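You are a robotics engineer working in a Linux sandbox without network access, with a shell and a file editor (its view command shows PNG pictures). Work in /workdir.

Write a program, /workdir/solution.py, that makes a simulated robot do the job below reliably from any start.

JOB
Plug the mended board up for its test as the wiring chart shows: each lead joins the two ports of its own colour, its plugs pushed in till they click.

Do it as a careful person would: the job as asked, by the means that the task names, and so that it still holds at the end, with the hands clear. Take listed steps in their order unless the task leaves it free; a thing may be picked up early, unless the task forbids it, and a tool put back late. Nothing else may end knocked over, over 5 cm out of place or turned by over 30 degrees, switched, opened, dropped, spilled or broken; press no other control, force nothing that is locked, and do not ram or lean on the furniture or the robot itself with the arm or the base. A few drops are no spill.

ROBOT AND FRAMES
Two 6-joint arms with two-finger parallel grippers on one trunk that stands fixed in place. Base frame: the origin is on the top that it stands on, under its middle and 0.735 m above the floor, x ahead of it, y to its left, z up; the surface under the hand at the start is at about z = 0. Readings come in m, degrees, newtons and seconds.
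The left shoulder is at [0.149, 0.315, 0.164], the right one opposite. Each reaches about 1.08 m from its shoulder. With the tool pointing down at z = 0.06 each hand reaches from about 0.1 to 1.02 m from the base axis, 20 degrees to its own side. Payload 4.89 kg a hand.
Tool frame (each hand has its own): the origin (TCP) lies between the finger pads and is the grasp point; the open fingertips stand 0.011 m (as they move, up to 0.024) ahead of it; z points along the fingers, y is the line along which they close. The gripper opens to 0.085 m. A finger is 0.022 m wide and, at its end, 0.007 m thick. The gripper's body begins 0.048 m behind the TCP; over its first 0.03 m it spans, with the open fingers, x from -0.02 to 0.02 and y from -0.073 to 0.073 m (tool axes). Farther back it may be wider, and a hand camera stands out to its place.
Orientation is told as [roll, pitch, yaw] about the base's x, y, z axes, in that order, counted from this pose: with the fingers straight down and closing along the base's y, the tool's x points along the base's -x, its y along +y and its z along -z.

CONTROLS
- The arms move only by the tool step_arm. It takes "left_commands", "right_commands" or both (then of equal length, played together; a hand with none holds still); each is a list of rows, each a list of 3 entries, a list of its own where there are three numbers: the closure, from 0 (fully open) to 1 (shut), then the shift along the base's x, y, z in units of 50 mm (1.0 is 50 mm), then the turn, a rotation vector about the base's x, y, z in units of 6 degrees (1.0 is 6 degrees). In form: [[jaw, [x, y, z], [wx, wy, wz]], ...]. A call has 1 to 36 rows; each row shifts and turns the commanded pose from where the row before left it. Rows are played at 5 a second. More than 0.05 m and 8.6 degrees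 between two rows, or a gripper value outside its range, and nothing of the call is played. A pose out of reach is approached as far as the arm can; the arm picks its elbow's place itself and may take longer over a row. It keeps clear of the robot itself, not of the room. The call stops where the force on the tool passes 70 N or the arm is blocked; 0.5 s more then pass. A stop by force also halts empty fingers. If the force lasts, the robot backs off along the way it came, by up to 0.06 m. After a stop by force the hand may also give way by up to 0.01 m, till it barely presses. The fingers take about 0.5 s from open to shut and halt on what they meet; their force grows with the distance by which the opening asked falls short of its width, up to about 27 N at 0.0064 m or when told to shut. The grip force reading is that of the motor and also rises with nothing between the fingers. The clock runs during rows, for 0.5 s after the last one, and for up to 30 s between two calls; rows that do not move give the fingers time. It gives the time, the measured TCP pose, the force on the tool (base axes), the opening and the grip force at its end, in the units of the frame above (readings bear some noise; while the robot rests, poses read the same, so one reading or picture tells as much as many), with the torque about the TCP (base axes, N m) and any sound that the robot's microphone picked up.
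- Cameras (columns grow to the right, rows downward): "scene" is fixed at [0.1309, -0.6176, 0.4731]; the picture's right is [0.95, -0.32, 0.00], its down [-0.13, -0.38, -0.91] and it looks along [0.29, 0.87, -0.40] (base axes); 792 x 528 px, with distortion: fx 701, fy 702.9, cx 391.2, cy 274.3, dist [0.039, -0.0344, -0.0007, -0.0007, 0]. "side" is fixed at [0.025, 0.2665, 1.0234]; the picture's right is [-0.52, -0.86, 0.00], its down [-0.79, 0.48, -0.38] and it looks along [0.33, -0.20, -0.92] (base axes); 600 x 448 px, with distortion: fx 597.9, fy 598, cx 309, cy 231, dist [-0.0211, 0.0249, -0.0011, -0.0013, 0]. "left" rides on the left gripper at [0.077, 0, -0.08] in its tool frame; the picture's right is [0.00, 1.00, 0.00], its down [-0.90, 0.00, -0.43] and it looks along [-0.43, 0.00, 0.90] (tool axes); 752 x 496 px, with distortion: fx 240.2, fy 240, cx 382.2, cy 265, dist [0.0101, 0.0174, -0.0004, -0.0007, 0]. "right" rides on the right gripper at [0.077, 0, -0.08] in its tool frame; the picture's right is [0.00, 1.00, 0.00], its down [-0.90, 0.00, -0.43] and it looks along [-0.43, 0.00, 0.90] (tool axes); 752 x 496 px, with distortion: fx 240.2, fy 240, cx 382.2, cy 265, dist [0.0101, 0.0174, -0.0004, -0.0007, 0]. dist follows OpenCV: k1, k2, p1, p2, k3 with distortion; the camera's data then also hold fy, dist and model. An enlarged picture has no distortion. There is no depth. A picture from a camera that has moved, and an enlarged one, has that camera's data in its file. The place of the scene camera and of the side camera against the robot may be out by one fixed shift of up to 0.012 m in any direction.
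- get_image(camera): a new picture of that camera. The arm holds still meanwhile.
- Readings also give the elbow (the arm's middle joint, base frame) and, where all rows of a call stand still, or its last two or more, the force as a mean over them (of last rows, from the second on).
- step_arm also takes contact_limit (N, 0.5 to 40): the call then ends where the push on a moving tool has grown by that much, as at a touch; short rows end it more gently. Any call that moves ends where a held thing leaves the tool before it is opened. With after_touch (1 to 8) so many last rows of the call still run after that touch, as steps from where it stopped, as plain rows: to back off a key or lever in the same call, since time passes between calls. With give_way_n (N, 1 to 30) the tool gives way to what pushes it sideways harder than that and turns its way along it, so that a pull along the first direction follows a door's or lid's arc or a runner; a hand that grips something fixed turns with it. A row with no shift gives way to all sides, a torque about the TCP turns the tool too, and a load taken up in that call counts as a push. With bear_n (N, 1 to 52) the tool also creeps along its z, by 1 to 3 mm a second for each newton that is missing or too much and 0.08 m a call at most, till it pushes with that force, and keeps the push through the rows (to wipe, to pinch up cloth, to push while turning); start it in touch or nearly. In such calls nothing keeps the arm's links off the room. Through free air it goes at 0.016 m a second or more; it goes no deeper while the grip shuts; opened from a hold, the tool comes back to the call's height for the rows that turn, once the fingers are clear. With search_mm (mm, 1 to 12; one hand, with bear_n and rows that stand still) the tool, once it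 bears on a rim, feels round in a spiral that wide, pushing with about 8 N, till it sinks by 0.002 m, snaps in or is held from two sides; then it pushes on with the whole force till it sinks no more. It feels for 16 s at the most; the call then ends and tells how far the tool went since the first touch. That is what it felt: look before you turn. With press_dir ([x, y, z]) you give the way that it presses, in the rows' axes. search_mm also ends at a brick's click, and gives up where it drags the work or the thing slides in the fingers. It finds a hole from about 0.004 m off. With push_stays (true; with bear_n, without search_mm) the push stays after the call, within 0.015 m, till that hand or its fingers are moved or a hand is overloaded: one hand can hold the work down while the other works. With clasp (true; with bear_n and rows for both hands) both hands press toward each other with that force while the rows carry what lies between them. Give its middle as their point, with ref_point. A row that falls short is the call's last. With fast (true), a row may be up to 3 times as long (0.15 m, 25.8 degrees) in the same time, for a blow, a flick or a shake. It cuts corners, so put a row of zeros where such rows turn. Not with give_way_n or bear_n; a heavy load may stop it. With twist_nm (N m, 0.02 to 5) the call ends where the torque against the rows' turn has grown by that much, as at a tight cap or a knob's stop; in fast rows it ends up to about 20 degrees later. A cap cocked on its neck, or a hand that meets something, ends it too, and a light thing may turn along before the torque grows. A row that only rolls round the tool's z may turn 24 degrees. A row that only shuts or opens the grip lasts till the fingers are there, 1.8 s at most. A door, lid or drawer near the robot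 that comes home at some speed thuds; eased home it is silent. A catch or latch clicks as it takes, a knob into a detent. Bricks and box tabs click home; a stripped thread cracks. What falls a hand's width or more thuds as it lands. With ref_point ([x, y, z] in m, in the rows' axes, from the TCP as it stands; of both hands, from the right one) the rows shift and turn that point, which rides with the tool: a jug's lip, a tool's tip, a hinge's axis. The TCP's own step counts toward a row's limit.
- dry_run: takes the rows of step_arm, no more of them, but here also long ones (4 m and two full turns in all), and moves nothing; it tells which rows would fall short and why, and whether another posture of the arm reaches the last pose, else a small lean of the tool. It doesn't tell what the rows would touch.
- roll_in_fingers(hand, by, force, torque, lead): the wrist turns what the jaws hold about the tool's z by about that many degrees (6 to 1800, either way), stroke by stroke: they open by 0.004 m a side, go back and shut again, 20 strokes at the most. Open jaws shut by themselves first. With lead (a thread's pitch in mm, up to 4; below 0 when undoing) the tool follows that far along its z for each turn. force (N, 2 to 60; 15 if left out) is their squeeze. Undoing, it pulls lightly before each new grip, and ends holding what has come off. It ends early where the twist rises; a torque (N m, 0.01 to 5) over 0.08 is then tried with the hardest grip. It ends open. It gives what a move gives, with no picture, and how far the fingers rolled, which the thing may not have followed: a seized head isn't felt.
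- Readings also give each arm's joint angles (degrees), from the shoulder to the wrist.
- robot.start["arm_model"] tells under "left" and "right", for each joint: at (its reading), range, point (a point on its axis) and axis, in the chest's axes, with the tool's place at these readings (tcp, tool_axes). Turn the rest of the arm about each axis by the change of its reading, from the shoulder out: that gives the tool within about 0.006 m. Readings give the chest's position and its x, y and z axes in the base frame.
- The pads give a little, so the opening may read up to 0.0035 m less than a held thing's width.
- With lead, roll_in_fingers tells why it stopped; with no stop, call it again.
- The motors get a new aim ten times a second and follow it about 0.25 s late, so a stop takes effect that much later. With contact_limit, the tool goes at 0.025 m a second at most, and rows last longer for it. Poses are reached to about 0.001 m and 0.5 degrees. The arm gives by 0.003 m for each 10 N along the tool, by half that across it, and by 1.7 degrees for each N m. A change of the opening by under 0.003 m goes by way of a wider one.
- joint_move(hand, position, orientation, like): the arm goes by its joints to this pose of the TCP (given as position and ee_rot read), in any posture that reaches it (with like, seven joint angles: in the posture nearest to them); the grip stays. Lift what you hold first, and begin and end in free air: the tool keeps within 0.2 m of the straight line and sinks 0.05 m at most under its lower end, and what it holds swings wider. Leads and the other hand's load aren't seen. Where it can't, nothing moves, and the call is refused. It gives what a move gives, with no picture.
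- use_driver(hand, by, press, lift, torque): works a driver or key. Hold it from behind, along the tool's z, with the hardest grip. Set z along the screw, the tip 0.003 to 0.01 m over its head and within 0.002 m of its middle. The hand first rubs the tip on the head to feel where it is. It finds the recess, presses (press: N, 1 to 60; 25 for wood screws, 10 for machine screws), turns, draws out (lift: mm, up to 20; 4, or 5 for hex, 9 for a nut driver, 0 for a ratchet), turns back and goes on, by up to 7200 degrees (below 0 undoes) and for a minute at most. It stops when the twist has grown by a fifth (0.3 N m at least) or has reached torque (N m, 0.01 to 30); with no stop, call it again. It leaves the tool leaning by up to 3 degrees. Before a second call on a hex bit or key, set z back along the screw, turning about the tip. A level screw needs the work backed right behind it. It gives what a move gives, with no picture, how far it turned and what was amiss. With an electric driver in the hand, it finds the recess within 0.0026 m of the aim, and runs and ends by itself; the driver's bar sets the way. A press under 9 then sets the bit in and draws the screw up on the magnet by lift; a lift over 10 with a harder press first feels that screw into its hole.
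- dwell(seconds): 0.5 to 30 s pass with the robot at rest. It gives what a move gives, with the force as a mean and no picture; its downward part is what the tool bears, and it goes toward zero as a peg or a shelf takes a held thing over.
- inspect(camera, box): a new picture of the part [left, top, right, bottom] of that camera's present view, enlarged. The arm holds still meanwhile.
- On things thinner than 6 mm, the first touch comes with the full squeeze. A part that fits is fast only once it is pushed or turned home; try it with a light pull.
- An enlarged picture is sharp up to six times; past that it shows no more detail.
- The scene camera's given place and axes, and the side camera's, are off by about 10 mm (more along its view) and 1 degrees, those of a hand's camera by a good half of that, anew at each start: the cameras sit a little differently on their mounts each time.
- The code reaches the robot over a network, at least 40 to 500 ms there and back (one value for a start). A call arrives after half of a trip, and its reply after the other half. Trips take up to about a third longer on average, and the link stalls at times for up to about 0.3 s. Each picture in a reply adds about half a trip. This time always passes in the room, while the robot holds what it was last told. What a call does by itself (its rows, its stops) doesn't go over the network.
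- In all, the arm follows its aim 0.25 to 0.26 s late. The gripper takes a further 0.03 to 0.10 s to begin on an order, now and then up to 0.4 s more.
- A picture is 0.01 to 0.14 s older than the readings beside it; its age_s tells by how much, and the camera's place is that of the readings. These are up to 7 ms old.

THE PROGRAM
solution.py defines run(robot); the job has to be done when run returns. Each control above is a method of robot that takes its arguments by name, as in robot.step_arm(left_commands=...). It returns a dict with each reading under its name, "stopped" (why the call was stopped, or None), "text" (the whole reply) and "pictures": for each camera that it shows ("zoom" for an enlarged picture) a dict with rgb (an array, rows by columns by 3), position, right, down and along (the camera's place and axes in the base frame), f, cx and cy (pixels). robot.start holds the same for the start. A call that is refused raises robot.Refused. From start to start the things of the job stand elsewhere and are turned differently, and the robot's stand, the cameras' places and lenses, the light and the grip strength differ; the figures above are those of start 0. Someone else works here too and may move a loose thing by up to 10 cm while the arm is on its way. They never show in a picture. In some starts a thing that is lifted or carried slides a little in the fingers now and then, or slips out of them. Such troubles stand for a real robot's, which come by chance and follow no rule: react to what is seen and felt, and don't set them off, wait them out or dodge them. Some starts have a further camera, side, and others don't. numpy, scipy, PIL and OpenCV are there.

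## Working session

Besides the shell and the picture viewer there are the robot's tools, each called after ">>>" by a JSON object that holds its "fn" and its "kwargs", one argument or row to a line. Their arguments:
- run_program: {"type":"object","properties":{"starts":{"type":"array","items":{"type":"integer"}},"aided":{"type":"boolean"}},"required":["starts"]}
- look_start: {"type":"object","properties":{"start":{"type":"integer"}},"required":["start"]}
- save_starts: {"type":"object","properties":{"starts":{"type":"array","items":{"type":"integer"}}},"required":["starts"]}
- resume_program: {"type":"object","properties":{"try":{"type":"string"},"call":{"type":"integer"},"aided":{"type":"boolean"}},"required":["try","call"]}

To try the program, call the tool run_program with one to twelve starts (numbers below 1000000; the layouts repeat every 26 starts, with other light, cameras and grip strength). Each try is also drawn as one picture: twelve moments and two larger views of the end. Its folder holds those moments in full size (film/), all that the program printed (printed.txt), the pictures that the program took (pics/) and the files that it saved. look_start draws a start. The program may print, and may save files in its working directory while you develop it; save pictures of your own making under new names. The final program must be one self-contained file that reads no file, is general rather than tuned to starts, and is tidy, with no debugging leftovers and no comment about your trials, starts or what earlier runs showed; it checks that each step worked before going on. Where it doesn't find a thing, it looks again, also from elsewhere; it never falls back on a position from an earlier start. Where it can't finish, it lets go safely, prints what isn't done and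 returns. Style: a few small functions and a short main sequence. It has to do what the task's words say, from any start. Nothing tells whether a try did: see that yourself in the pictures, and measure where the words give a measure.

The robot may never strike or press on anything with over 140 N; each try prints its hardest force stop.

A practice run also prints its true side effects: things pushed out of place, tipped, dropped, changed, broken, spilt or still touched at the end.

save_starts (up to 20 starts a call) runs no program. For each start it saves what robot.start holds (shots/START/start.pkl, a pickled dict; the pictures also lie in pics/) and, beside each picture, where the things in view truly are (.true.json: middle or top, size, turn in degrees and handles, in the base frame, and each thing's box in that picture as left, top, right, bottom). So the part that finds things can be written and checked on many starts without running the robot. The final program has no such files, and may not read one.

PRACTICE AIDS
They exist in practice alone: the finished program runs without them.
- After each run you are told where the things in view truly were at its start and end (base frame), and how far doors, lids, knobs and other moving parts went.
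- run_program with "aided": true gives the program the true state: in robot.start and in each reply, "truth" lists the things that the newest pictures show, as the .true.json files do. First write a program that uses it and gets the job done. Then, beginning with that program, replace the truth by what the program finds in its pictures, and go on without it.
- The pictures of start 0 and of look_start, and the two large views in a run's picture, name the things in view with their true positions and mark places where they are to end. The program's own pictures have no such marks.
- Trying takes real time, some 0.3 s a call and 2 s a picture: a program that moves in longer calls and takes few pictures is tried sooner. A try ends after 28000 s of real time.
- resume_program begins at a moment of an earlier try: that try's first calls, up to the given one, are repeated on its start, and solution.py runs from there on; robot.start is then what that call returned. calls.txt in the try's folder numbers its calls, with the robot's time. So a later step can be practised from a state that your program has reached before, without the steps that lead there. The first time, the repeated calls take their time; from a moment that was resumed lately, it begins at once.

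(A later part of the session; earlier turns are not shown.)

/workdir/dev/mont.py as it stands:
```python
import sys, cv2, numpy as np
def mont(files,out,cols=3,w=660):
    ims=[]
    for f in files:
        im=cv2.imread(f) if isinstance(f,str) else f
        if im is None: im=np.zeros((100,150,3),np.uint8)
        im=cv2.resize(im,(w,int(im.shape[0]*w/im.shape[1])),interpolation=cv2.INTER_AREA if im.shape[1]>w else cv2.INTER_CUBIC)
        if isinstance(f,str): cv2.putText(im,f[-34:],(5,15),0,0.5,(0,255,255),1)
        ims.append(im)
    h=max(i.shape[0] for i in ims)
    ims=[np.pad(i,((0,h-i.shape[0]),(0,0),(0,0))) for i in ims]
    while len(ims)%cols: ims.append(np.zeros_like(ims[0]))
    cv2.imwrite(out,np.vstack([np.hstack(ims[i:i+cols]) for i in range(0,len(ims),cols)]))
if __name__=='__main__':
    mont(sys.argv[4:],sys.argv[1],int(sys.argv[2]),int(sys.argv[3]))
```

View /workdir/dev/m1.png

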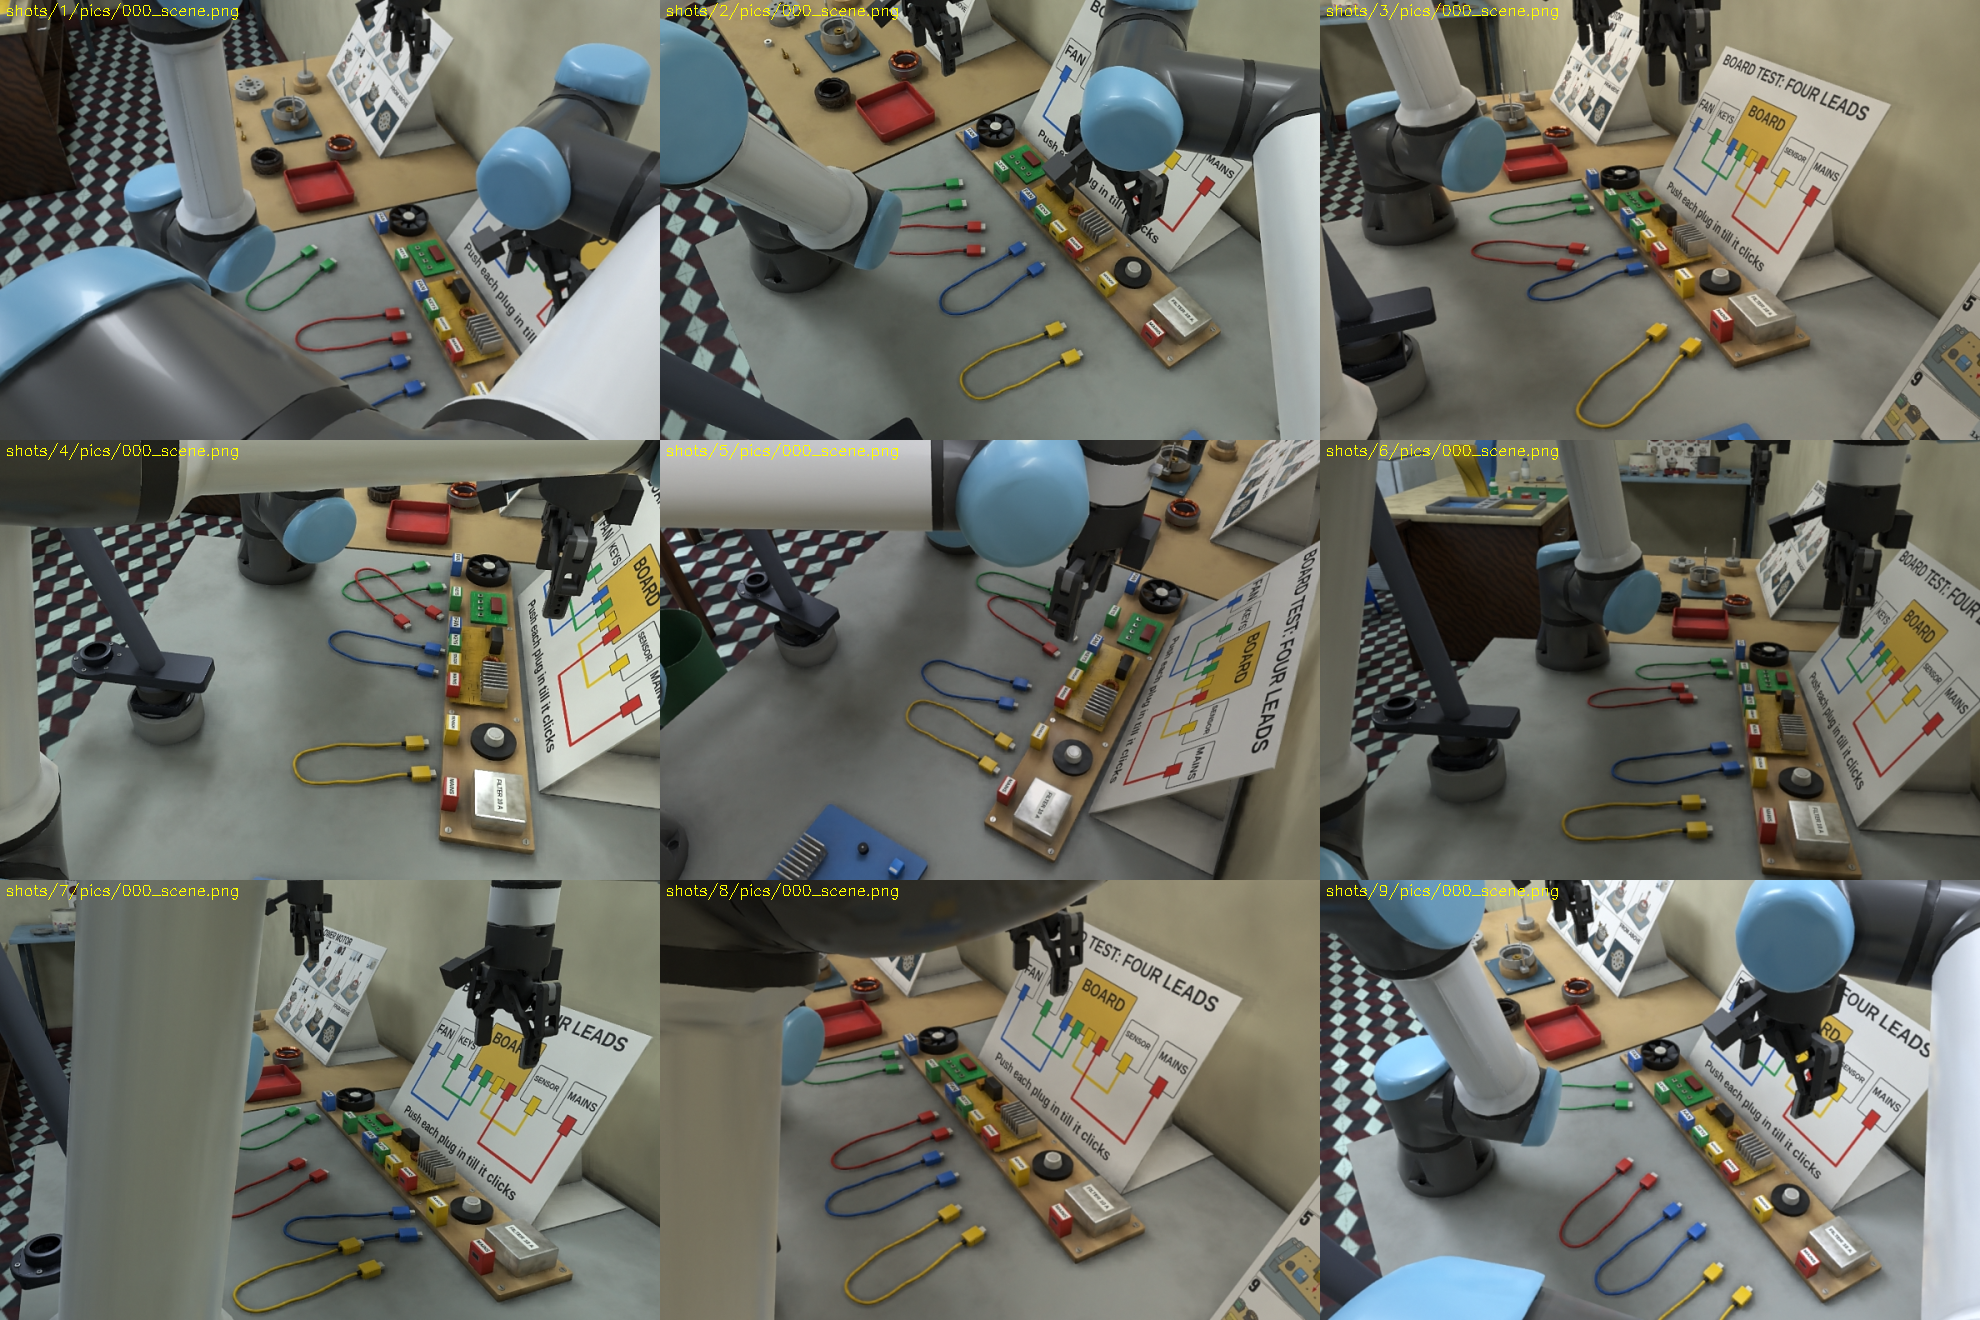

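View /workdir/dev/m2.png

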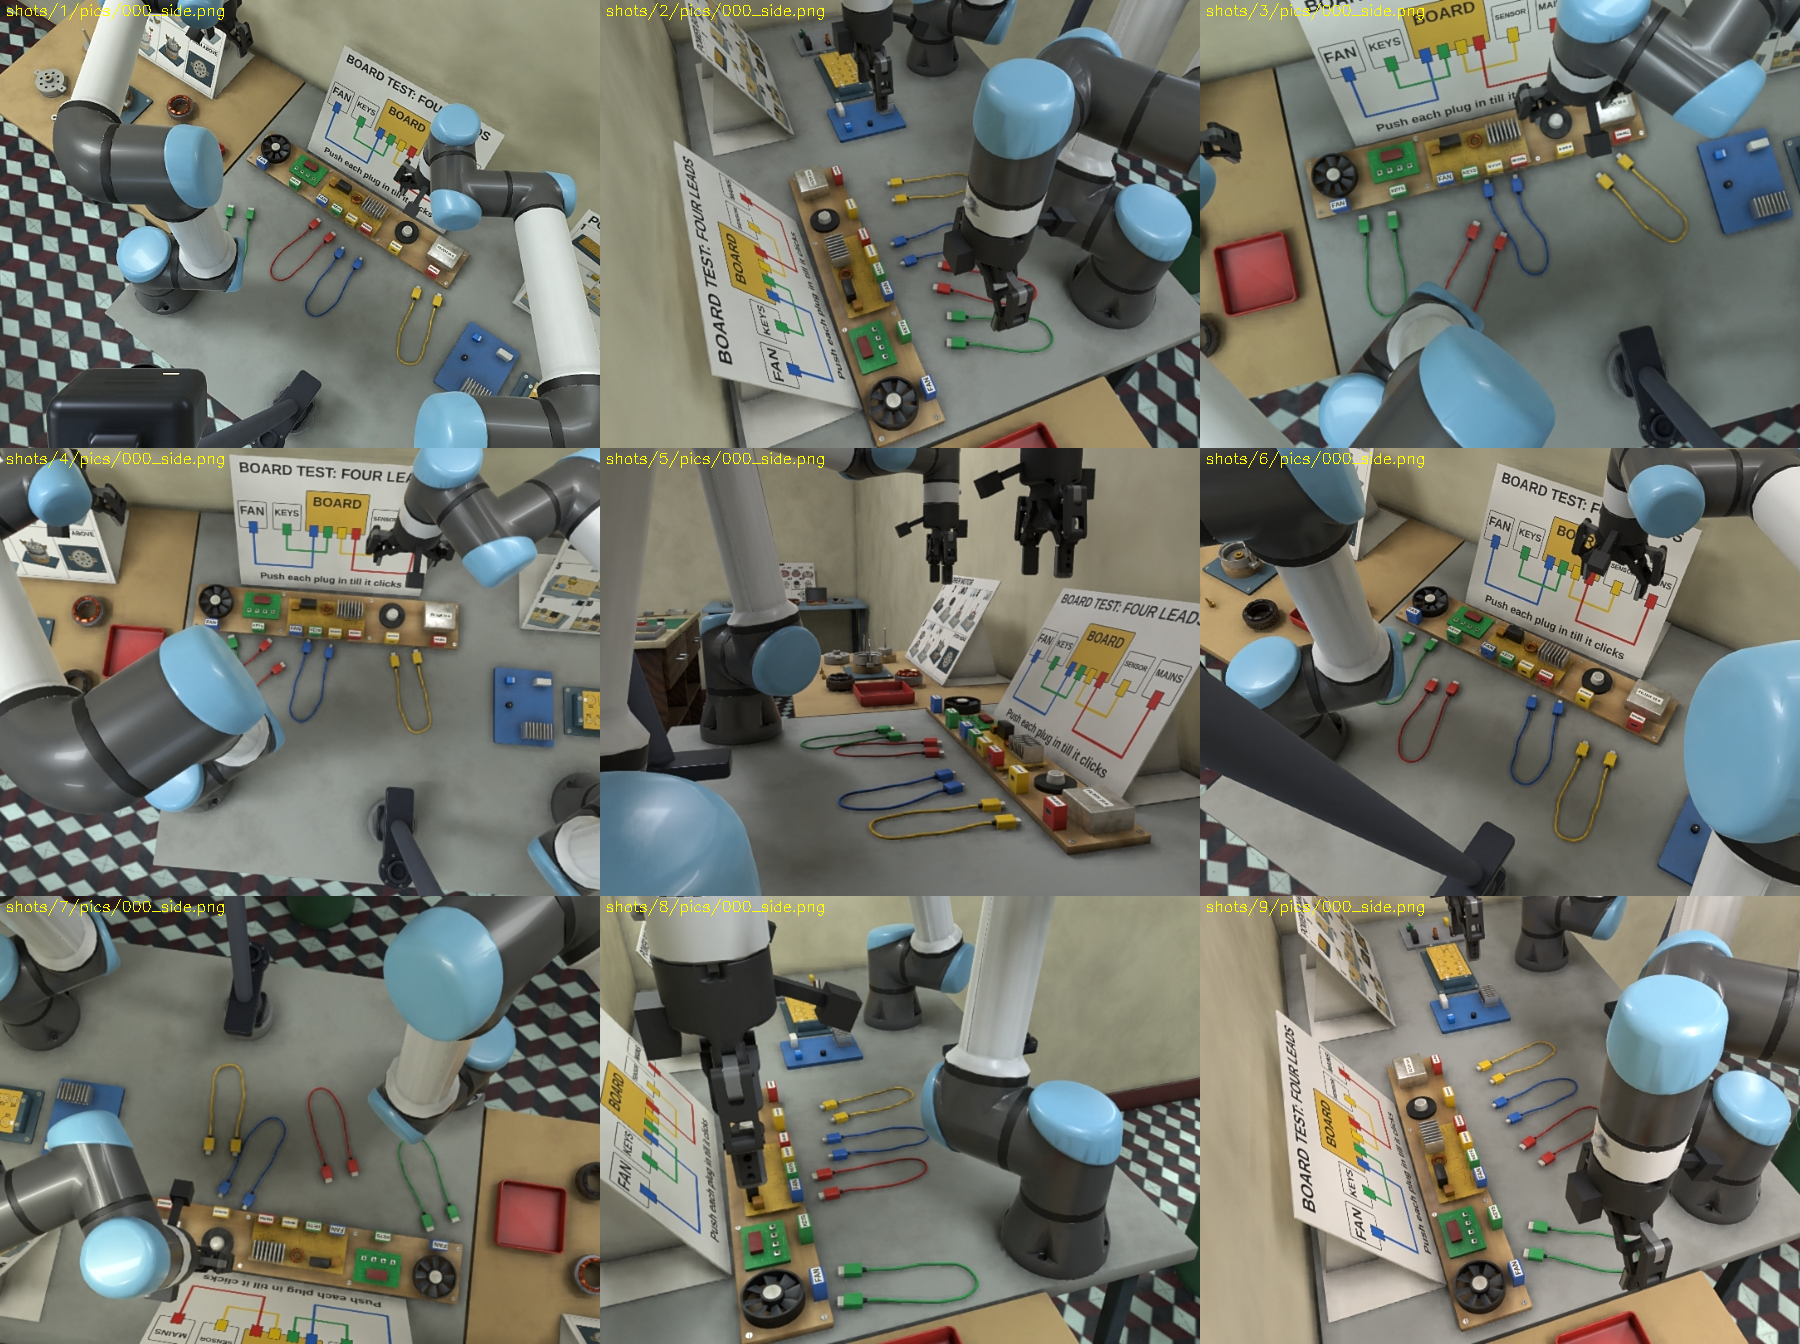

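```bash
cd /workdir; cat > dev/truth.py <<'E'
import json,glob,pickle,numpy as np
def truth(s):
    seen={}
    for f in glob.glob(f'/workdir/shots/{s}/pics/*.true.json'):
        for t in json.load(open(f))['things']:
            seen[(t['name'],tuple(t['centre']))]=t
    return list(seen.values())
def start(s): return pickle.load(open(f'/workdir/shots/{s}/start.pkl','rb'))
if __name__=='__main__':
  names=set()
  for s in range(26):
    T=truth(s); d=start(s)
    names|={t['name'] for t in T}
    o=f'{s:2d} '
    for t in T:
        if t['name']=='wiring chart': o+=f"chart {t['centre'][:2]} {t['yaw']} "
    o+=f" L{d['left_position']} R{d['right_position']} {list(d['pictures'])}"
    print(o)
    print('    ',' '.join(f"{t['name'][0]}({t['centre'][0]:.3f},{t['centre'][1]:.3f},{t['centre'][2]:.3f},{t['yaw']+90:.0f})" for t in sorted(T,key=lambda t:-t['centre'][1]) if 'plug' in t['name']))
  print(names)
E
python3 dev/truth.py
```

```text
 0 chart [0.591, 0.166] -90.0  L[0.3858, 0.5197, 0.3549] R[0.4747, 0.0135, 0.3216] ['scene', 'right', 'left', 'side']
     g(0.234,0.358,0.006,23) g(0.254,0.310,0.006,23) r(0.312,0.249,0.006,7) r(0.319,0.198,0.006,7) b(0.348,0.046,0.006,12) b(0.359,-0.005,0.006,12) y(0.341,-0.051,0.006,5) y(0.346,-0.103,0.006,5)
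 1 chart [0.649, 0.153] -90.0  L[0.5394, 0.5736, 0.2924] R[0.4746, 0.0042, 0.2575] ['scene', 'right', 'left', 'side']
     g(0.298,0.414,0.006,27) g(0.322,0.368,0.006,28) r(0.394,0.221,0.006,-9) r(0.386,0.170,0.006,-9) b(0.367,0.126,0.006,3) b(0.370,0.074,0.006,3) y(0.389,-0.081,0.006,14) y(0.402,-0.132,0.006,14)
 2 chart [0.646, 0.252] -89.0  L[0.3805, 0.4689, 0.2547] R[0.3844, 0.0558, 0.286] ['scene', 'right', 'left', 'side']
     g(0.367,0.412,0.006,-25) g(0.345,0.365,0.006,-25) r(0.345,0.302,0.006,-34) r(0.317,0.259,0.006,-34) b(0.380,0.220,0.006,2) b(0.382,0.168,0.006,2) y(0.339,0.060,0.006,-9) y(0.330,0.009,0.006,-9)
 3 chart [0.593, 0.17] -90.0  L[0.4496, 0.5471, 0.2569] R[0.3864, 0.0425, 0.3009] ['scene', 'right', 'left', 'side']
     g(0.359,0.397,0.006,-6) g(0.353,0.346,0.006,-6) r(0.302,0.212,0.006,-36) r(0.271,0.170,0.006,-36) b(0.368,0.168,0.006,-4) b(0.364,0.116,0.006,-4) y(0.331,-0.039,0.006,30) y(0.357,-0.084,0.006,30)
 4 chart [0.6, 0.166] -90.0  L[0.5184, 0.6132, 0.2551] R[0.4735, 0.0396, 0.2633] ['scene', 'right', 'left', 'side']
     g(0.334,0.443,0.006,30) g(0.366,0.378,0.007,22) r(0.365,0.304,0.006,-38) r(0.313,0.271,0.006,-47) b(0.369,0.209,0.006,-9) b(0.360,0.157,0.006,-9) y(0.352,0.008,0.006,13) y(0.364,-0.043,0.006,13)
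 5 chart [0.645, 0.166] -88.0  L[0.4803, 0.5039, 0.2824] R[0.4742, 0.0197, 0.3168] ['scene', 'right', 'left', 'side']
     g(0.325,0.352,0.006,4) g(0.336,0.307,0.006,4) r(0.391,0.259,0.006,-16) r(0.380,0.208,0.006,-15) b(0.370,0.112,0.006,12) b(0.369,0.064,0.006,16) y(0.401,-0.002,0.006,-5) y(0.400,-0.051,0.006,-5)
 6 chart [0.6, 0.162] -89.0  L[0.4242, 0.6277, 0.2932] R[0.4735, 0.0349, 0.2549] ['scene', 'right', 'left', 'side']
     g(0.354,0.409,0.006,10) g(0.364,0.359,0.006,5) r(0.280,0.294,0.006,8) r(0.297,0.255,0.006,9) b(0.350,0.106,0.006,17) b(0.365,0.056,0.006,17) y(0.309,-0.025,0.006,9) y(0.317,-0.076,0.006,9)
 7 chart [0.593, 0.17] -90.0  L[0.4456, 0.6745, 0.2654] R[0.4744, 0.0162, 0.2563] ['scene', 'right', 'left', 'side']
     g(0.333,0.451,0.006,28) g(0.357,0.404,0.006,28) r(0.274,0.251,0.006,22) r(0.294,0.203,0.006,22) b(0.368,0.062,0.006,-18) y(0.269,0.019,0.006,5) b(0.352,0.013,0.006,-18) y(0.273,-0.032,0.006,5)
 8 chart [0.598, 0.147] -89.0  L[0.4513, 0.5481, 0.3414] R[0.4654, 0.0931, 0.2822] ['scene', 'right', 'left', 'side']
     g(0.361,0.446,0.006,-13) g(0.350,0.395,0.006,-13) r(0.346,0.227,0.006,2) r(0.348,0.175,0.006,2) b(0.313,0.129,0.006,0) b(0.313,0.077,0.006,0) y(0.287,0.013,0.006,12) y(0.297,-0.038,0.006,12)
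 9  L[0.3869, 0.5942, 0.2705] R[0.3866, 0.0375, 0.3357] ['scene', 'right', 'left', 'side']
     g(0.405,0.443,0.006,-29) g(0.380,0.398,0.006,-29) r(0.314,0.265,0.006,22) r(0.334,0.217,0.006,22) b(0.338,0.147,0.006,14) b(0.350,0.096,0.006,14) y(0.332,0.026,0.006,16) y(0.347,-0.024,0.006,16)
10 chart [0.593, 0.17] -90.0  L[0.4289, 0.5816, 0.3318] R[0.4682, 0.0779, 0.3547] ['scene', 'right', 'left', 'side']
     g(0.341,0.424,0.006,3) g(0.344,0.372,0.006,3) r(0.325,0.223,0.006,-29) r(0.300,0.178,0.006,-29) b(0.361,0.152,0.006,0) b(0.361,0.100,0.006,0) y(0.321,0.022,0.006,-10) y(0.312,-0.029,0.006,-10)
11 chart [0.596, 0.247] -90.0  L[0.4954, 0.5161, 0.3251] R[0.4749, 0.0118, 0.2858] ['scene', 'right', 'left', 'side']
     g(0.355,0.461,0.006,-16) g(0.341,0.411,0.006,-16) r(0.280,0.267,0.006,-8) r(0.273,0.216,0.006,-8) b(0.347,0.125,0.006,-19) b(0.330,0.076,0.006,-19) y(0.223,0.070,0.006,-30) y(0.196,0.025,0.006,-30)
12 chart [0.589, 0.16] -90.0  L[0.3807, 0.5025, 0.3006] R[0.4729, 0.0441, 0.2736] ['scene', 'right', 'left', 'side']
     g(0.350,0.365,0.006,0) g(0.350,0.313,0.006,0) r(0.334,0.220,0.006,25) r(0.356,0.173,0.006,25) b(0.342,0.082,0.006,10) b(0.351,0.031,0.006,10) y(0.345,-0.053,0.006,-20) y(0.327,-0.102,0.006,-20)
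13 chart [0.646, 0.156] -89.0  L[0.3621, 0.5351, 0.3368] R[0.4738, 0.0269, 0.3014] ['scene', 'right', 'left', 'side']
     g(0.337,0.421,0.006,4) g(0.341,0.369,0.006,4) r(0.375,0.316,0.006,7) r(0.381,0.265,0.006,7) b(0.336,0.141,0.006,-12) b(0.326,0.091,0.006,-12) y(0.350,0.006,0.006,-2) y(0.348,-0.046,0.006,-2)
14 chart [0.593, 0.17] -90.0  L[0.461, 0.5711, 0.3226] R[0.3887, 0.0048, 0.353] ['scene', 'right', 'left', 'side']
     g(0.342,0.448,0.006,9) g(0.350,0.397,0.006,9) r(0.294,0.277,0.006,-9) r(0.285,0.226,0.006,-9) b(0.271,0.071,0.006,28) b(0.313,0.030,0.006,22) y(0.283,-0.036,0.007,-18) y(0.264,-0.083,0.006,-20)
15 chart [0.6, 0.162] -91.0  L[0.3714, 0.5302, 0.3545] R[0.4668, 0.0853, 0.3332] ['scene', 'right', 'left', 'side']
     g(0.310,0.348,0.006,23) g(0.329,0.299,0.006,21) r(0.350,0.254,0.006,6) r(0.357,0.203,0.006,8) b(0.309,0.123,0.006,29) b(0.334,0.077,0.006,29) y(0.281,-0.010,0.006,0) y(0.281,-0.062,0.006,0)
16 chart [0.645, 0.187] -89.0  L[0.5255, 0.5992, 0.2845] R[0.4743, 0.0215, 0.3172] ['scene', 'right', 'left', 'side']
     g(0.283,0.400,0.006,32) g(0.311,0.355,0.006,34) r(0.361,0.285,0.006,-29) r(0.336,0.239,0.006,-27) b(0.379,0.177,0.006,-8) b(0.372,0.126,0.006,-8) y(0.391,-0.011,0.006,25) y(0.413,-0.059,0.006,25)
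17 chart [0.646, 0.248] -90.0  L[0.435, 0.6164, 0.317] R[0.4746, 0.0122, 0.2595] ['scene', 'right', 'left', 'side']
     g(0.329,0.447,0.006,26) g(0.352,0.401,0.006,26) r(0.379,0.345,0.006,17) r(0.395,0.295,0.006,17) b(0.324,0.203,0.006,-17) b(0.309,0.153,0.006,-17) y(0.382,0.080,0.006,15) y(0.395,0.030,0.006,15)
18 chart [0.64, 0.144] -90.0  L[0.397, 0.5913, 0.3126] R[0.3877, 0.0262, 0.3513] ['scene', 'right', 'left', 'side']
     g(0.351,0.362,0.006,-26) g(0.328,0.315,0.006,-26) r(0.402,0.254,0.006,0) r(0.403,0.202,0.006,0) b(0.380,0.142,0.006,2) b(0.382,0.090,0.006,2) y(0.280,0.004,0.006,8) y(0.288,-0.048,0.006,8)
19 chart [0.646, 0.277] -91.0  L[0.1739, 0.8143, 0.3595] R[0.467, 0.0862, 0.3286] ['scene', 'right', 'left', 'side']
     g(0.307,0.501,0.006,27) g(0.331,0.455,0.006,27) r(0.336,0.405,0.006,20) r(0.353,0.357,0.006,20) b(0.415,0.352,0.006,-34) b(0.386,0.308,0.006,-34) y(0.392,0.049,0.006,-35) y(0.362,0.006,0.006,-35)
20 chart [0.592, 0.155] -89.0  L[0.5081, 0.5343, 0.3222] R[0.4749, 0.0072, 0.2886] ['scene', 'right', 'left', 'side']
     g(0.296,0.373,0.006,34) g(0.331,0.331,0.006,34) r(0.287,0.249,0.006,-19) r(0.266,0.200,0.006,-18) b(0.281,0.091,0.006,35) b(0.311,0.048,0.006,35) y(0.248,0.041,0.006,-7) y(0.241,-0.010,0.006,-7)
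21 chart [0.602, 0.177] -90.0  L[0.4755, 0.6467, 0.3472] R[0.471, 0.0599, 0.2918] ['scene', 'right', 'left', 'side']
     g(0.306,0.363,0.006,26) g(0.329,0.316,0.006,26) r(0.255,0.258,0.006,31) r(0.282,0.213,0.006,31) b(0.284,0.123,0.006,20) b(0.302,0.075,0.006,20) y(0.307,-0.068,0.006,20) y(0.324,-0.117,0.006,20)
22 chart [0.603, 0.18] -89.0  L[0.4549, 0.5245, 0.311] R[0.384, 0.0597, 0.3088] ['scene', 'right', 'left', 'side']
     g(0.343,0.457,0.006,-16) g(0.329,0.407,0.006,-16) r(0.296,0.220,0.006,-13) r(0.285,0.169,0.006,-13) b(0.331,0.072,0.006,-16) b(0.317,0.022,0.006,-16) y(0.291,-0.027,0.006,-2) y(0.290,-0.079,0.006,-2)
23 chart [0.597, 0.168] -89.0  L[0.5132, 0.6244, 0.3088] R[0.3884, 0.0092, 0.3603] ['scene', 'right', 'left', 'side']
     g(0.219,0.350,0.006,22) g(0.239,0.302,0.006,22) r(0.311,0.249,0.006,-27) r(0.288,0.203,0.006,-27) b(0.344,0.121,0.006,28) b(0.369,0.076,0.006,29) y(0.325,-0.047,0.006,-24) y(0.303,-0.093,0.006,-26)
24 chart [0.596, 0.155] -89.0  L[0.311, 0.7834, 0.3326] R[0.3852, 0.047, 0.349] ['scene', 'right', 'left', 'side']
     g(0.289,0.375,0.006,28) g(0.313,0.329,0.006,27) r(0.267,0.243,0.006,6) r(0.291,0.229,0.006,17) b(0.352,0.201,0.006,-19) b(0.335,0.152,0.006,-19) y(0.353,-0.046,0.006,0) y(0.353,-0.098,0.006,0)
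25 chart [0.595, 0.251] -90.0  L[0.4676, 0.6085, 0.3059] R[0.4736, 0.0313, 0.2637] ['scene', 'right', 'left', 'side']
     g(0.370,0.303,0.006,-7) r(0.274,0.264,0.006,38) g(0.364,0.251,0.006,-7) r(0.306,0.226,0.006,41) b(0.302,0.198,0.007,-10) b(0.291,0.122,0.006,-23) y(0.307,-0.055,0.006,-34) y(0.278,-0.098,0.006,-34)
{'red plug', 'burnt stator', 'blue plug', 'blower motor leaflet', 'yellow lead', 'red lead', 'red scrap tray', 'blue lead', 'green lead', 'wiring chart', 'yellow plug', 'green plug', 'blue relay', 'round buzzer', 'new copper stator'}
```

```bash
cd /workdir; cat > solution.py <<'E'
import numpy as np, pickle
from scipy.spatial.transform import Rotation as Rot

def run(robot):
    st = {'r': robot.start}
    shots = []
    def move(hand, p, yaw=0, pitch=0, jaw=0):
        r = st['r']
        p0 = np.array(r[hand+'_position']); R0 = Rot.from_euler('xyz', r[hand+'_ee_rot'], degrees=True)
        R1 = Rot.from_euler('xyz', [0,pitch,yaw], degrees=True)
        d = np.array(p)-p0; w = np.degrees((R1*R0.inv()).as_rotvec())
        n = int(max(1, np.ceil(np.linalg.norm(d)/0.04), np.ceil(np.linalg.norm(w)/8)))
        rows = [[jaw, list(d/n/0.05), list(w/n/6)]]*n
        st['r'] = robot.step_arm(**{hand+'_commands': rows})
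        print(st['r']['text'], list(st['r'].get('pictures',{})))
    def snap(cam, box=None):
        r = robot.inspect(camera=cam, box=box) if box else robot.get_image(camera=cam)
        print(r['text'], list(r.keys()), {k:{a:(b if a!='rgb' else b.shape) for a,b in v.items()} for k,v in r['pictures'].items()})
        shots.append(dict(r))
    move('right', [0.33, 0.15, 0.22]); snap('right')
    move('right', [0.33, 0.15, 0.06]); snap('right')
    snap('right', [250,150,500,315])
    snap('right', [310,200,435,283])
    move('right', [0.33, 0.15, 0.04], jaw=1); snap('right')
    snap('right', [300,260,470,400])
    move('right', [0.33, 0.15, 0.06], jaw=0)
    move('right', [0.33, -0.05, 0.06]); snap('right')
    snap('right', [250,150,500,315])
    move('right', [0.33, 0.32, 0.06]); snap('right')
    snap('right', [250,150,500,315])
    pickle.dump(shots, open('shots.pkl','wb'))
E
```

```text
(no output)
```

>>> {"fn": "run_program", "kwargs": {
  "starts": [0]
}}

```text
start 0: the program ran to its end; ended at 13 s after 16 calls; force stops 0; side effects: none; picture: runs/003_start0/film.png
truly, at the start (base frame, m): blue lead middle [0.258, 0.0, 0.003]; blue plug middle [0.348, 0.046, 0.006], turned -78.0 degrees; blue plug middle [0.359, -0.005, 0.006], turned -78.0 degrees; green lead middle [0.154, 0.295, 0.003]; green plug middle [0.234, 0.358, 0.006], turned -67.0 degrees; green plug middle [0.254, 0.31, 0.006], turned -67.0 degrees; yellow lead middle [0.246, -0.086, 0.003]; yellow plug middle [0.341, -0.051, 0.006], turned -85.0 degrees; yellow plug middle [0.346, -0.103, 0.006], turned -85.0 degrees; red lead middle [0.218, 0.211, 0.003]; red plug middle [0.312, 0.249, 0.006], turned -83.0 degrees; red plug middle [0.319, 0.198, 0.006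], turned -83.0 degrees; wiring chart middle [0.591, 0.166, 0.133], turned -90.0 degrees; red scrap tray middle [0.32, 0.595, 0.014], turned -90.0 degrees; new copper stator middle [0.41, 0.715, 0.019], turned -90.0 degrees; burnt stator middle [0.235, 0.715, 0.019], turned -90.0 degrees
truly, at the end (base frame, m): blue lead middle [0.258, 0.0, 0.003]; blue plug middle [0.348, 0.046, 0.006], turned -78.0 degrees; blue plug middle [0.359, -0.005, 0.006], turned -78.0 degrees; green lead middle [0.154, 0.295, 0.003]; green plug middle [0.234, 0.358, 0.006], turned -67.0 degrees; green plug middle [0.254, 0.31, 0.006], turned -67.0 degrees; yellow lead middle [0.246, -0.086, 0.003]; yellow plug middle [0.341, -0.051, 0.006], turned -85.0 degrees; yellow plug middle [0.346, -0.103, 0.006], turned -85.0 degrees; red lead middle [0.218, 0.211, 0.003]; red plug middle [0.312, 0.249, 0.006], turned -83.0 degrees; red plug middle [0.319, 0.198, 0.006], turned -83.0 degrees; red scrap tray middle [0.32, 0.595, 0.014], turned -90.0 degrees; wiring chart middle [0.591, 0.166, 0.133], turned -90.0 degrees; new copper stator middle [0.41, 0.715, 0.019], turned -90.0 degrees; burnt stator middle [0.235, 0.715, 0.019], turned -90.0 degrees
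ition: [-0.0001, 0.0, 0.1639]
chest axes: [[1.0, 0.0, 0.0], [0.0, 1.0, 0.0], [0.0, 0.0, 1.0]] []
taken ['stopped', 'text', 'taken', 'pictures'] {'right': {'position': array([ 0.2538, -0.0502,  0.1404]), 'right': array([-7.0e-04,  1.0e+00,  3.5e-03]), 'down': array([ 0.9011, -0.001 ,  0.4336]), 'along': array([ 0.4336,  0.0034, -0.9011]), 'f': 240.2, 'cx': 382.2, 'cy': 265.0, 'fy': 240.0, 'dist': array([ 0.0101,  0.0174, -0.0004, -0.0007,  0.    ]), 'model': 'radial', 'age_s': 0.03, 'rgb': (496, 752, 3)}}
3.02 times; it has an f, cx and cy of its own ['stopped', 'text', '3.02 times; it has an f, cx and cy of its own', 'pictures'] {'zoom': {'position': array([ 0.2539, -0.05  ,  0.1404]), 'right': array([-7.0e-04,  1.0e+00,  2.3e-03]), 'down': array([ 9.011e-01, -5.000e-04,  4.336e-01]), 'along': array([ 0.4336,  0.0023, -0.9011]), 'f': 724.8, 'cx': 396.8, 'cy': 345.9, 'age_s': 0.028, 'rgb': (497, 752, 3)}}
time_s: 12.2
left_position: [0.3856, 0.5199, 0.3549]
left_ee_rot: [0.0, 0.0, 0.0]
left_contact_force: [0.6, 0.9, 0.0]
left_moment: [0.0, -0.01, -0.01]
left_gripper_width: 0.0851
left_grasp_force: 0.0
left_joint angles: [-40.2, -24.5, 0.0, 107.7, 83.2, 90.0, -40.2]
left_elbow: [-0.0698, 0.2971, 0.5499]
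right_position: [0.3306, 0.321, 0.0595]
right_ee_rot: [-0.8, 0.0, -0.1]
right_contact_force: [-0.2, 0.0, -0.3]
right_moment: [0.03, -0.01, 0.01]
right_gripper_width: 0.0851
right_grasp_force: 0.0
right_joint angles: [60.3, 48.1, 0.0, 63.6, 111.0, 90.4, 60.3]
right_elbow: [0.2117, -0.1383, 0.4494]
right joints allow a turn about the tool's z of: [110.0, 0.0]
chest position: [-0.0001, 0.0, 0.1639]
chest axes: [[1.0, 0.0, 0.0], [0.0, 1.0, 0.0], [0.0, 0.0, 1.0]] []
taken ['stopped', 'text', 'taken', 'pictures'] {'right': {'position': array([0.2541, 0.3216, 0.1393]), 'right': array([-7.000e-04,  9.999e-01, -1.230e-02]), 'down': array([0.9015, 0.006 , 0.4328]), 'along': array([ 0.4328, -0.0107, -0.9014]), 'f': 240.2, 'cx': 382.2, 'cy': 265.0, 'fy': 240.0, 'dist': array([ 0.0101,  0.0174, -0.0004, -0.0007,  0.    ]), 'model': 'radial', 'age_s': 0.038, 'rgb': (496, 752, 3)}}
3.02 times; it has an f, cx and cy of its own ['stopped', 'text', '3.02 times; it has an f, cx and cy of its own', 'pictures'] {'zoom': {'position': array([0.2542, 0.3213, 0.1394]), 'right': array([-7.000e-04,  9.999e-01, -1.060e-02]), 'down': array([0.9014, 0.0052, 0.433 ]), 'along': array([ 0.433 , -0.0092, -0.9014]), 'f': 724.8, 'cx': 396.8, 'cy': 345.9, 'age_s': 0.045, 'rgb': (497, 752, 3)}}
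```

```bash
cd /workdir; ls -R runs/003_start0 | head -60; cat runs/003_start0/calls.txt; grep -E "right_position|right_ee_rot|time_s|right_gripper|allow" runs/003_start0/printed.txt; python3 dev/mont.py dev/m1.png 2 752 runs/003_start0/pics/*right.png
```

```text
runs/003_start0:
calls.txt
film
film.png
pics
printed.txt
shots.pkl
solution.py

runs/003_start0/film:
00_0s.png
01_0s.png
02_6s.png
03_6s.png
04_6s.png
05_6s.png
06_12s.png
07_12s.png
08_12s.png
09_12s.png
10_13s.png
11_13s.png

runs/003_start0/pics:
000_left.json
000_left.png
000_right.json
000_right.png
000_scene.json
000_scene.png
000_side.json
000_side.png
002_right.json
002_right.png
004_right.json
004_right.png
005_zoom.json
005_zoom.png
006_zoom.json
006_zoom.png
009_right.json
009_right.png
010_zoom.json
010_zoom.png
013_right.json
013_right.png
014_zoom.json
014_zoom.png
017_right.json
017_right.png
018_zoom.json
018_zoom.png
1 2.0 s step_arm
2 2.2 s get_image
3 3.9 s step_arm
4 4.1 s get_image
5 4.3 s inspect
6 4.6 s inspect
7 5.5 s step_arm
8 5.7 s get_image
9 5.9 s inspect
10 7.3 s step_arm
11 9.0 s step_arm
12 9.2 s get_image
13 9.4 s inspect
14 12.2 s step_arm
15 12.3 s get_image
16 12.6 s inspect
time_s: 2.0
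right_position: [0.3303, 0.1507, 0.2202]
right_ee_rot: [-0.1, 0.0, 0.0]
right_gripper_width: 0.0851
right joints allow a turn about the tool's z of: [120.0, -220.0]
time_s: 3.9
right_position: [0.3296, 0.1492, 0.0596]
right_ee_rot: [0.0, 0.0, 0.0]
right_gripper_width: 0.0851
right joints allow a turn about the tool's z of: [120.0, -220.0]
time_s: 5.5
right_position: [0.33, 0.15, 0.0405]
right_ee_rot: [-0.1, 0.1, 0.0]
right_gripper_width: 0.0001
right joints allow a turn about the tool's z of: [120.0, -220.0]
time_s: 7.3
right_position: [0.3298, 0.1496, 0.06]
right_ee_rot: [0.2, -0.1, 0.0]
right_gripper_width: 0.0851
right joints allow a turn about the tool's z of: [120.0, -220.0]
time_s: 9.0
right_position: [0.3301, -0.0499, 0.0606]
right_ee_rot: [0.5, -0.1, 0.0]
right_gripper_width: 0.0851
right joints allow a turn about the tool's z of: [130.0, -210.0]
time_s: 12.2
right_position: [0.3306, 0.321, 0.0595]
right_ee_rot: [-0.8, 0.0, -0.1]
right_gripper_width: 0.0851
right joints allow a turn about the tool's z of: [110.0, 0.0]
```

View /workdir/dev/m1.png

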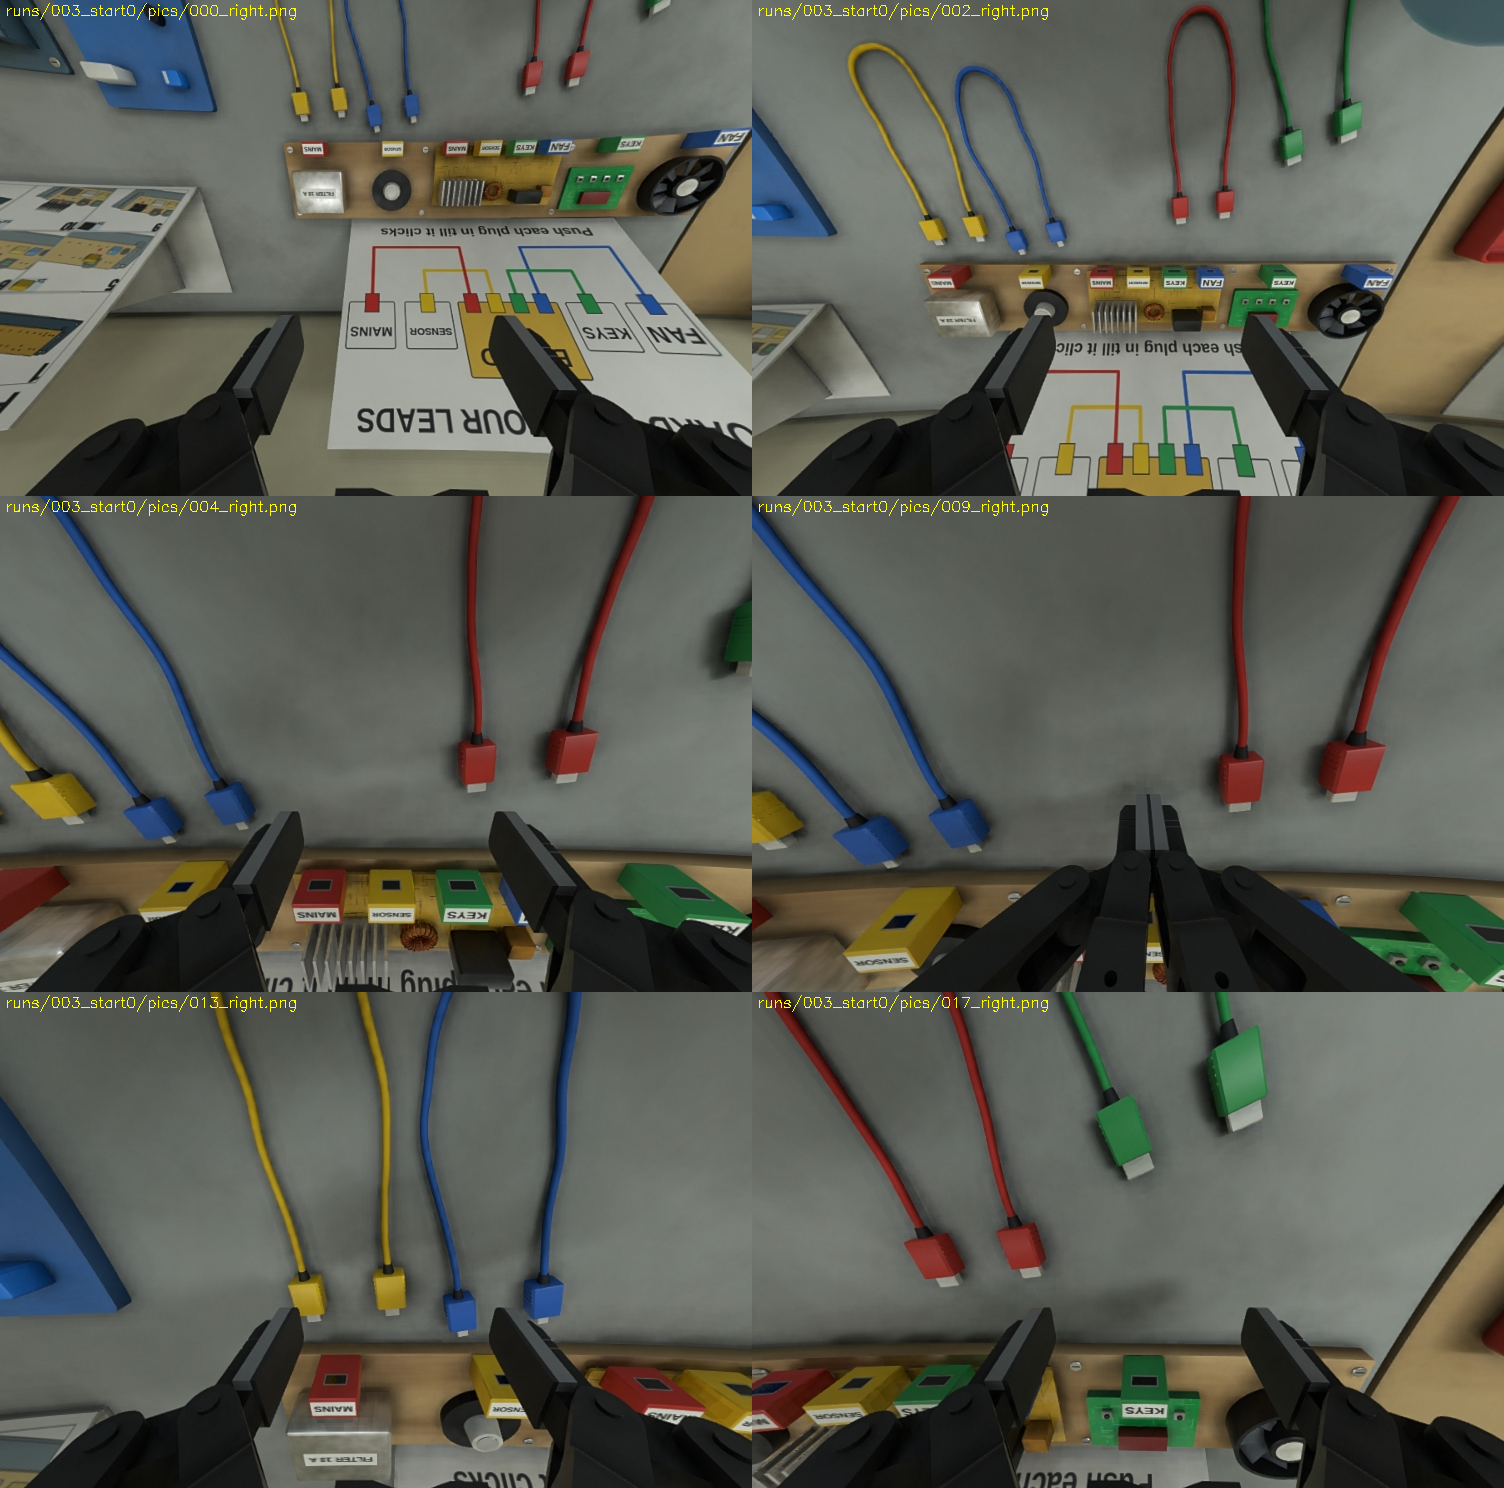

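```bash
cd /workdir; python3 dev/mont.py dev/m1.png 2 752 runs/003_start0/pics/*zoom.png; cat runs/003_start0/pics/006_zoom.json; tail -30 runs/003_start0/printed.txt | cut -c1-200 | head -5
```

```text
{"position": [0.2532, 0.149, 0.1402], "right": [-0.0006, 1.0, -0.0003], "down": [0.9016, 0.0008, 0.4325], "along": [0.4325, -0.0, -0.9016], "f": 1438.1, "cx": 433.6, "cy": 389.1, "age_s": 0.02}right_grasp_force: 0.1
right_joint angles: [36.7, 8.7, 0.0, 127.4, 136.4, 89.6, 36.7]
right_elbow: [0.1084, -0.3762, 0.5839]
right joints allow a turn about the tool's z of: [130.0, -210.0]
chest position: [-0.0001, 0.0, 0.1639]
```

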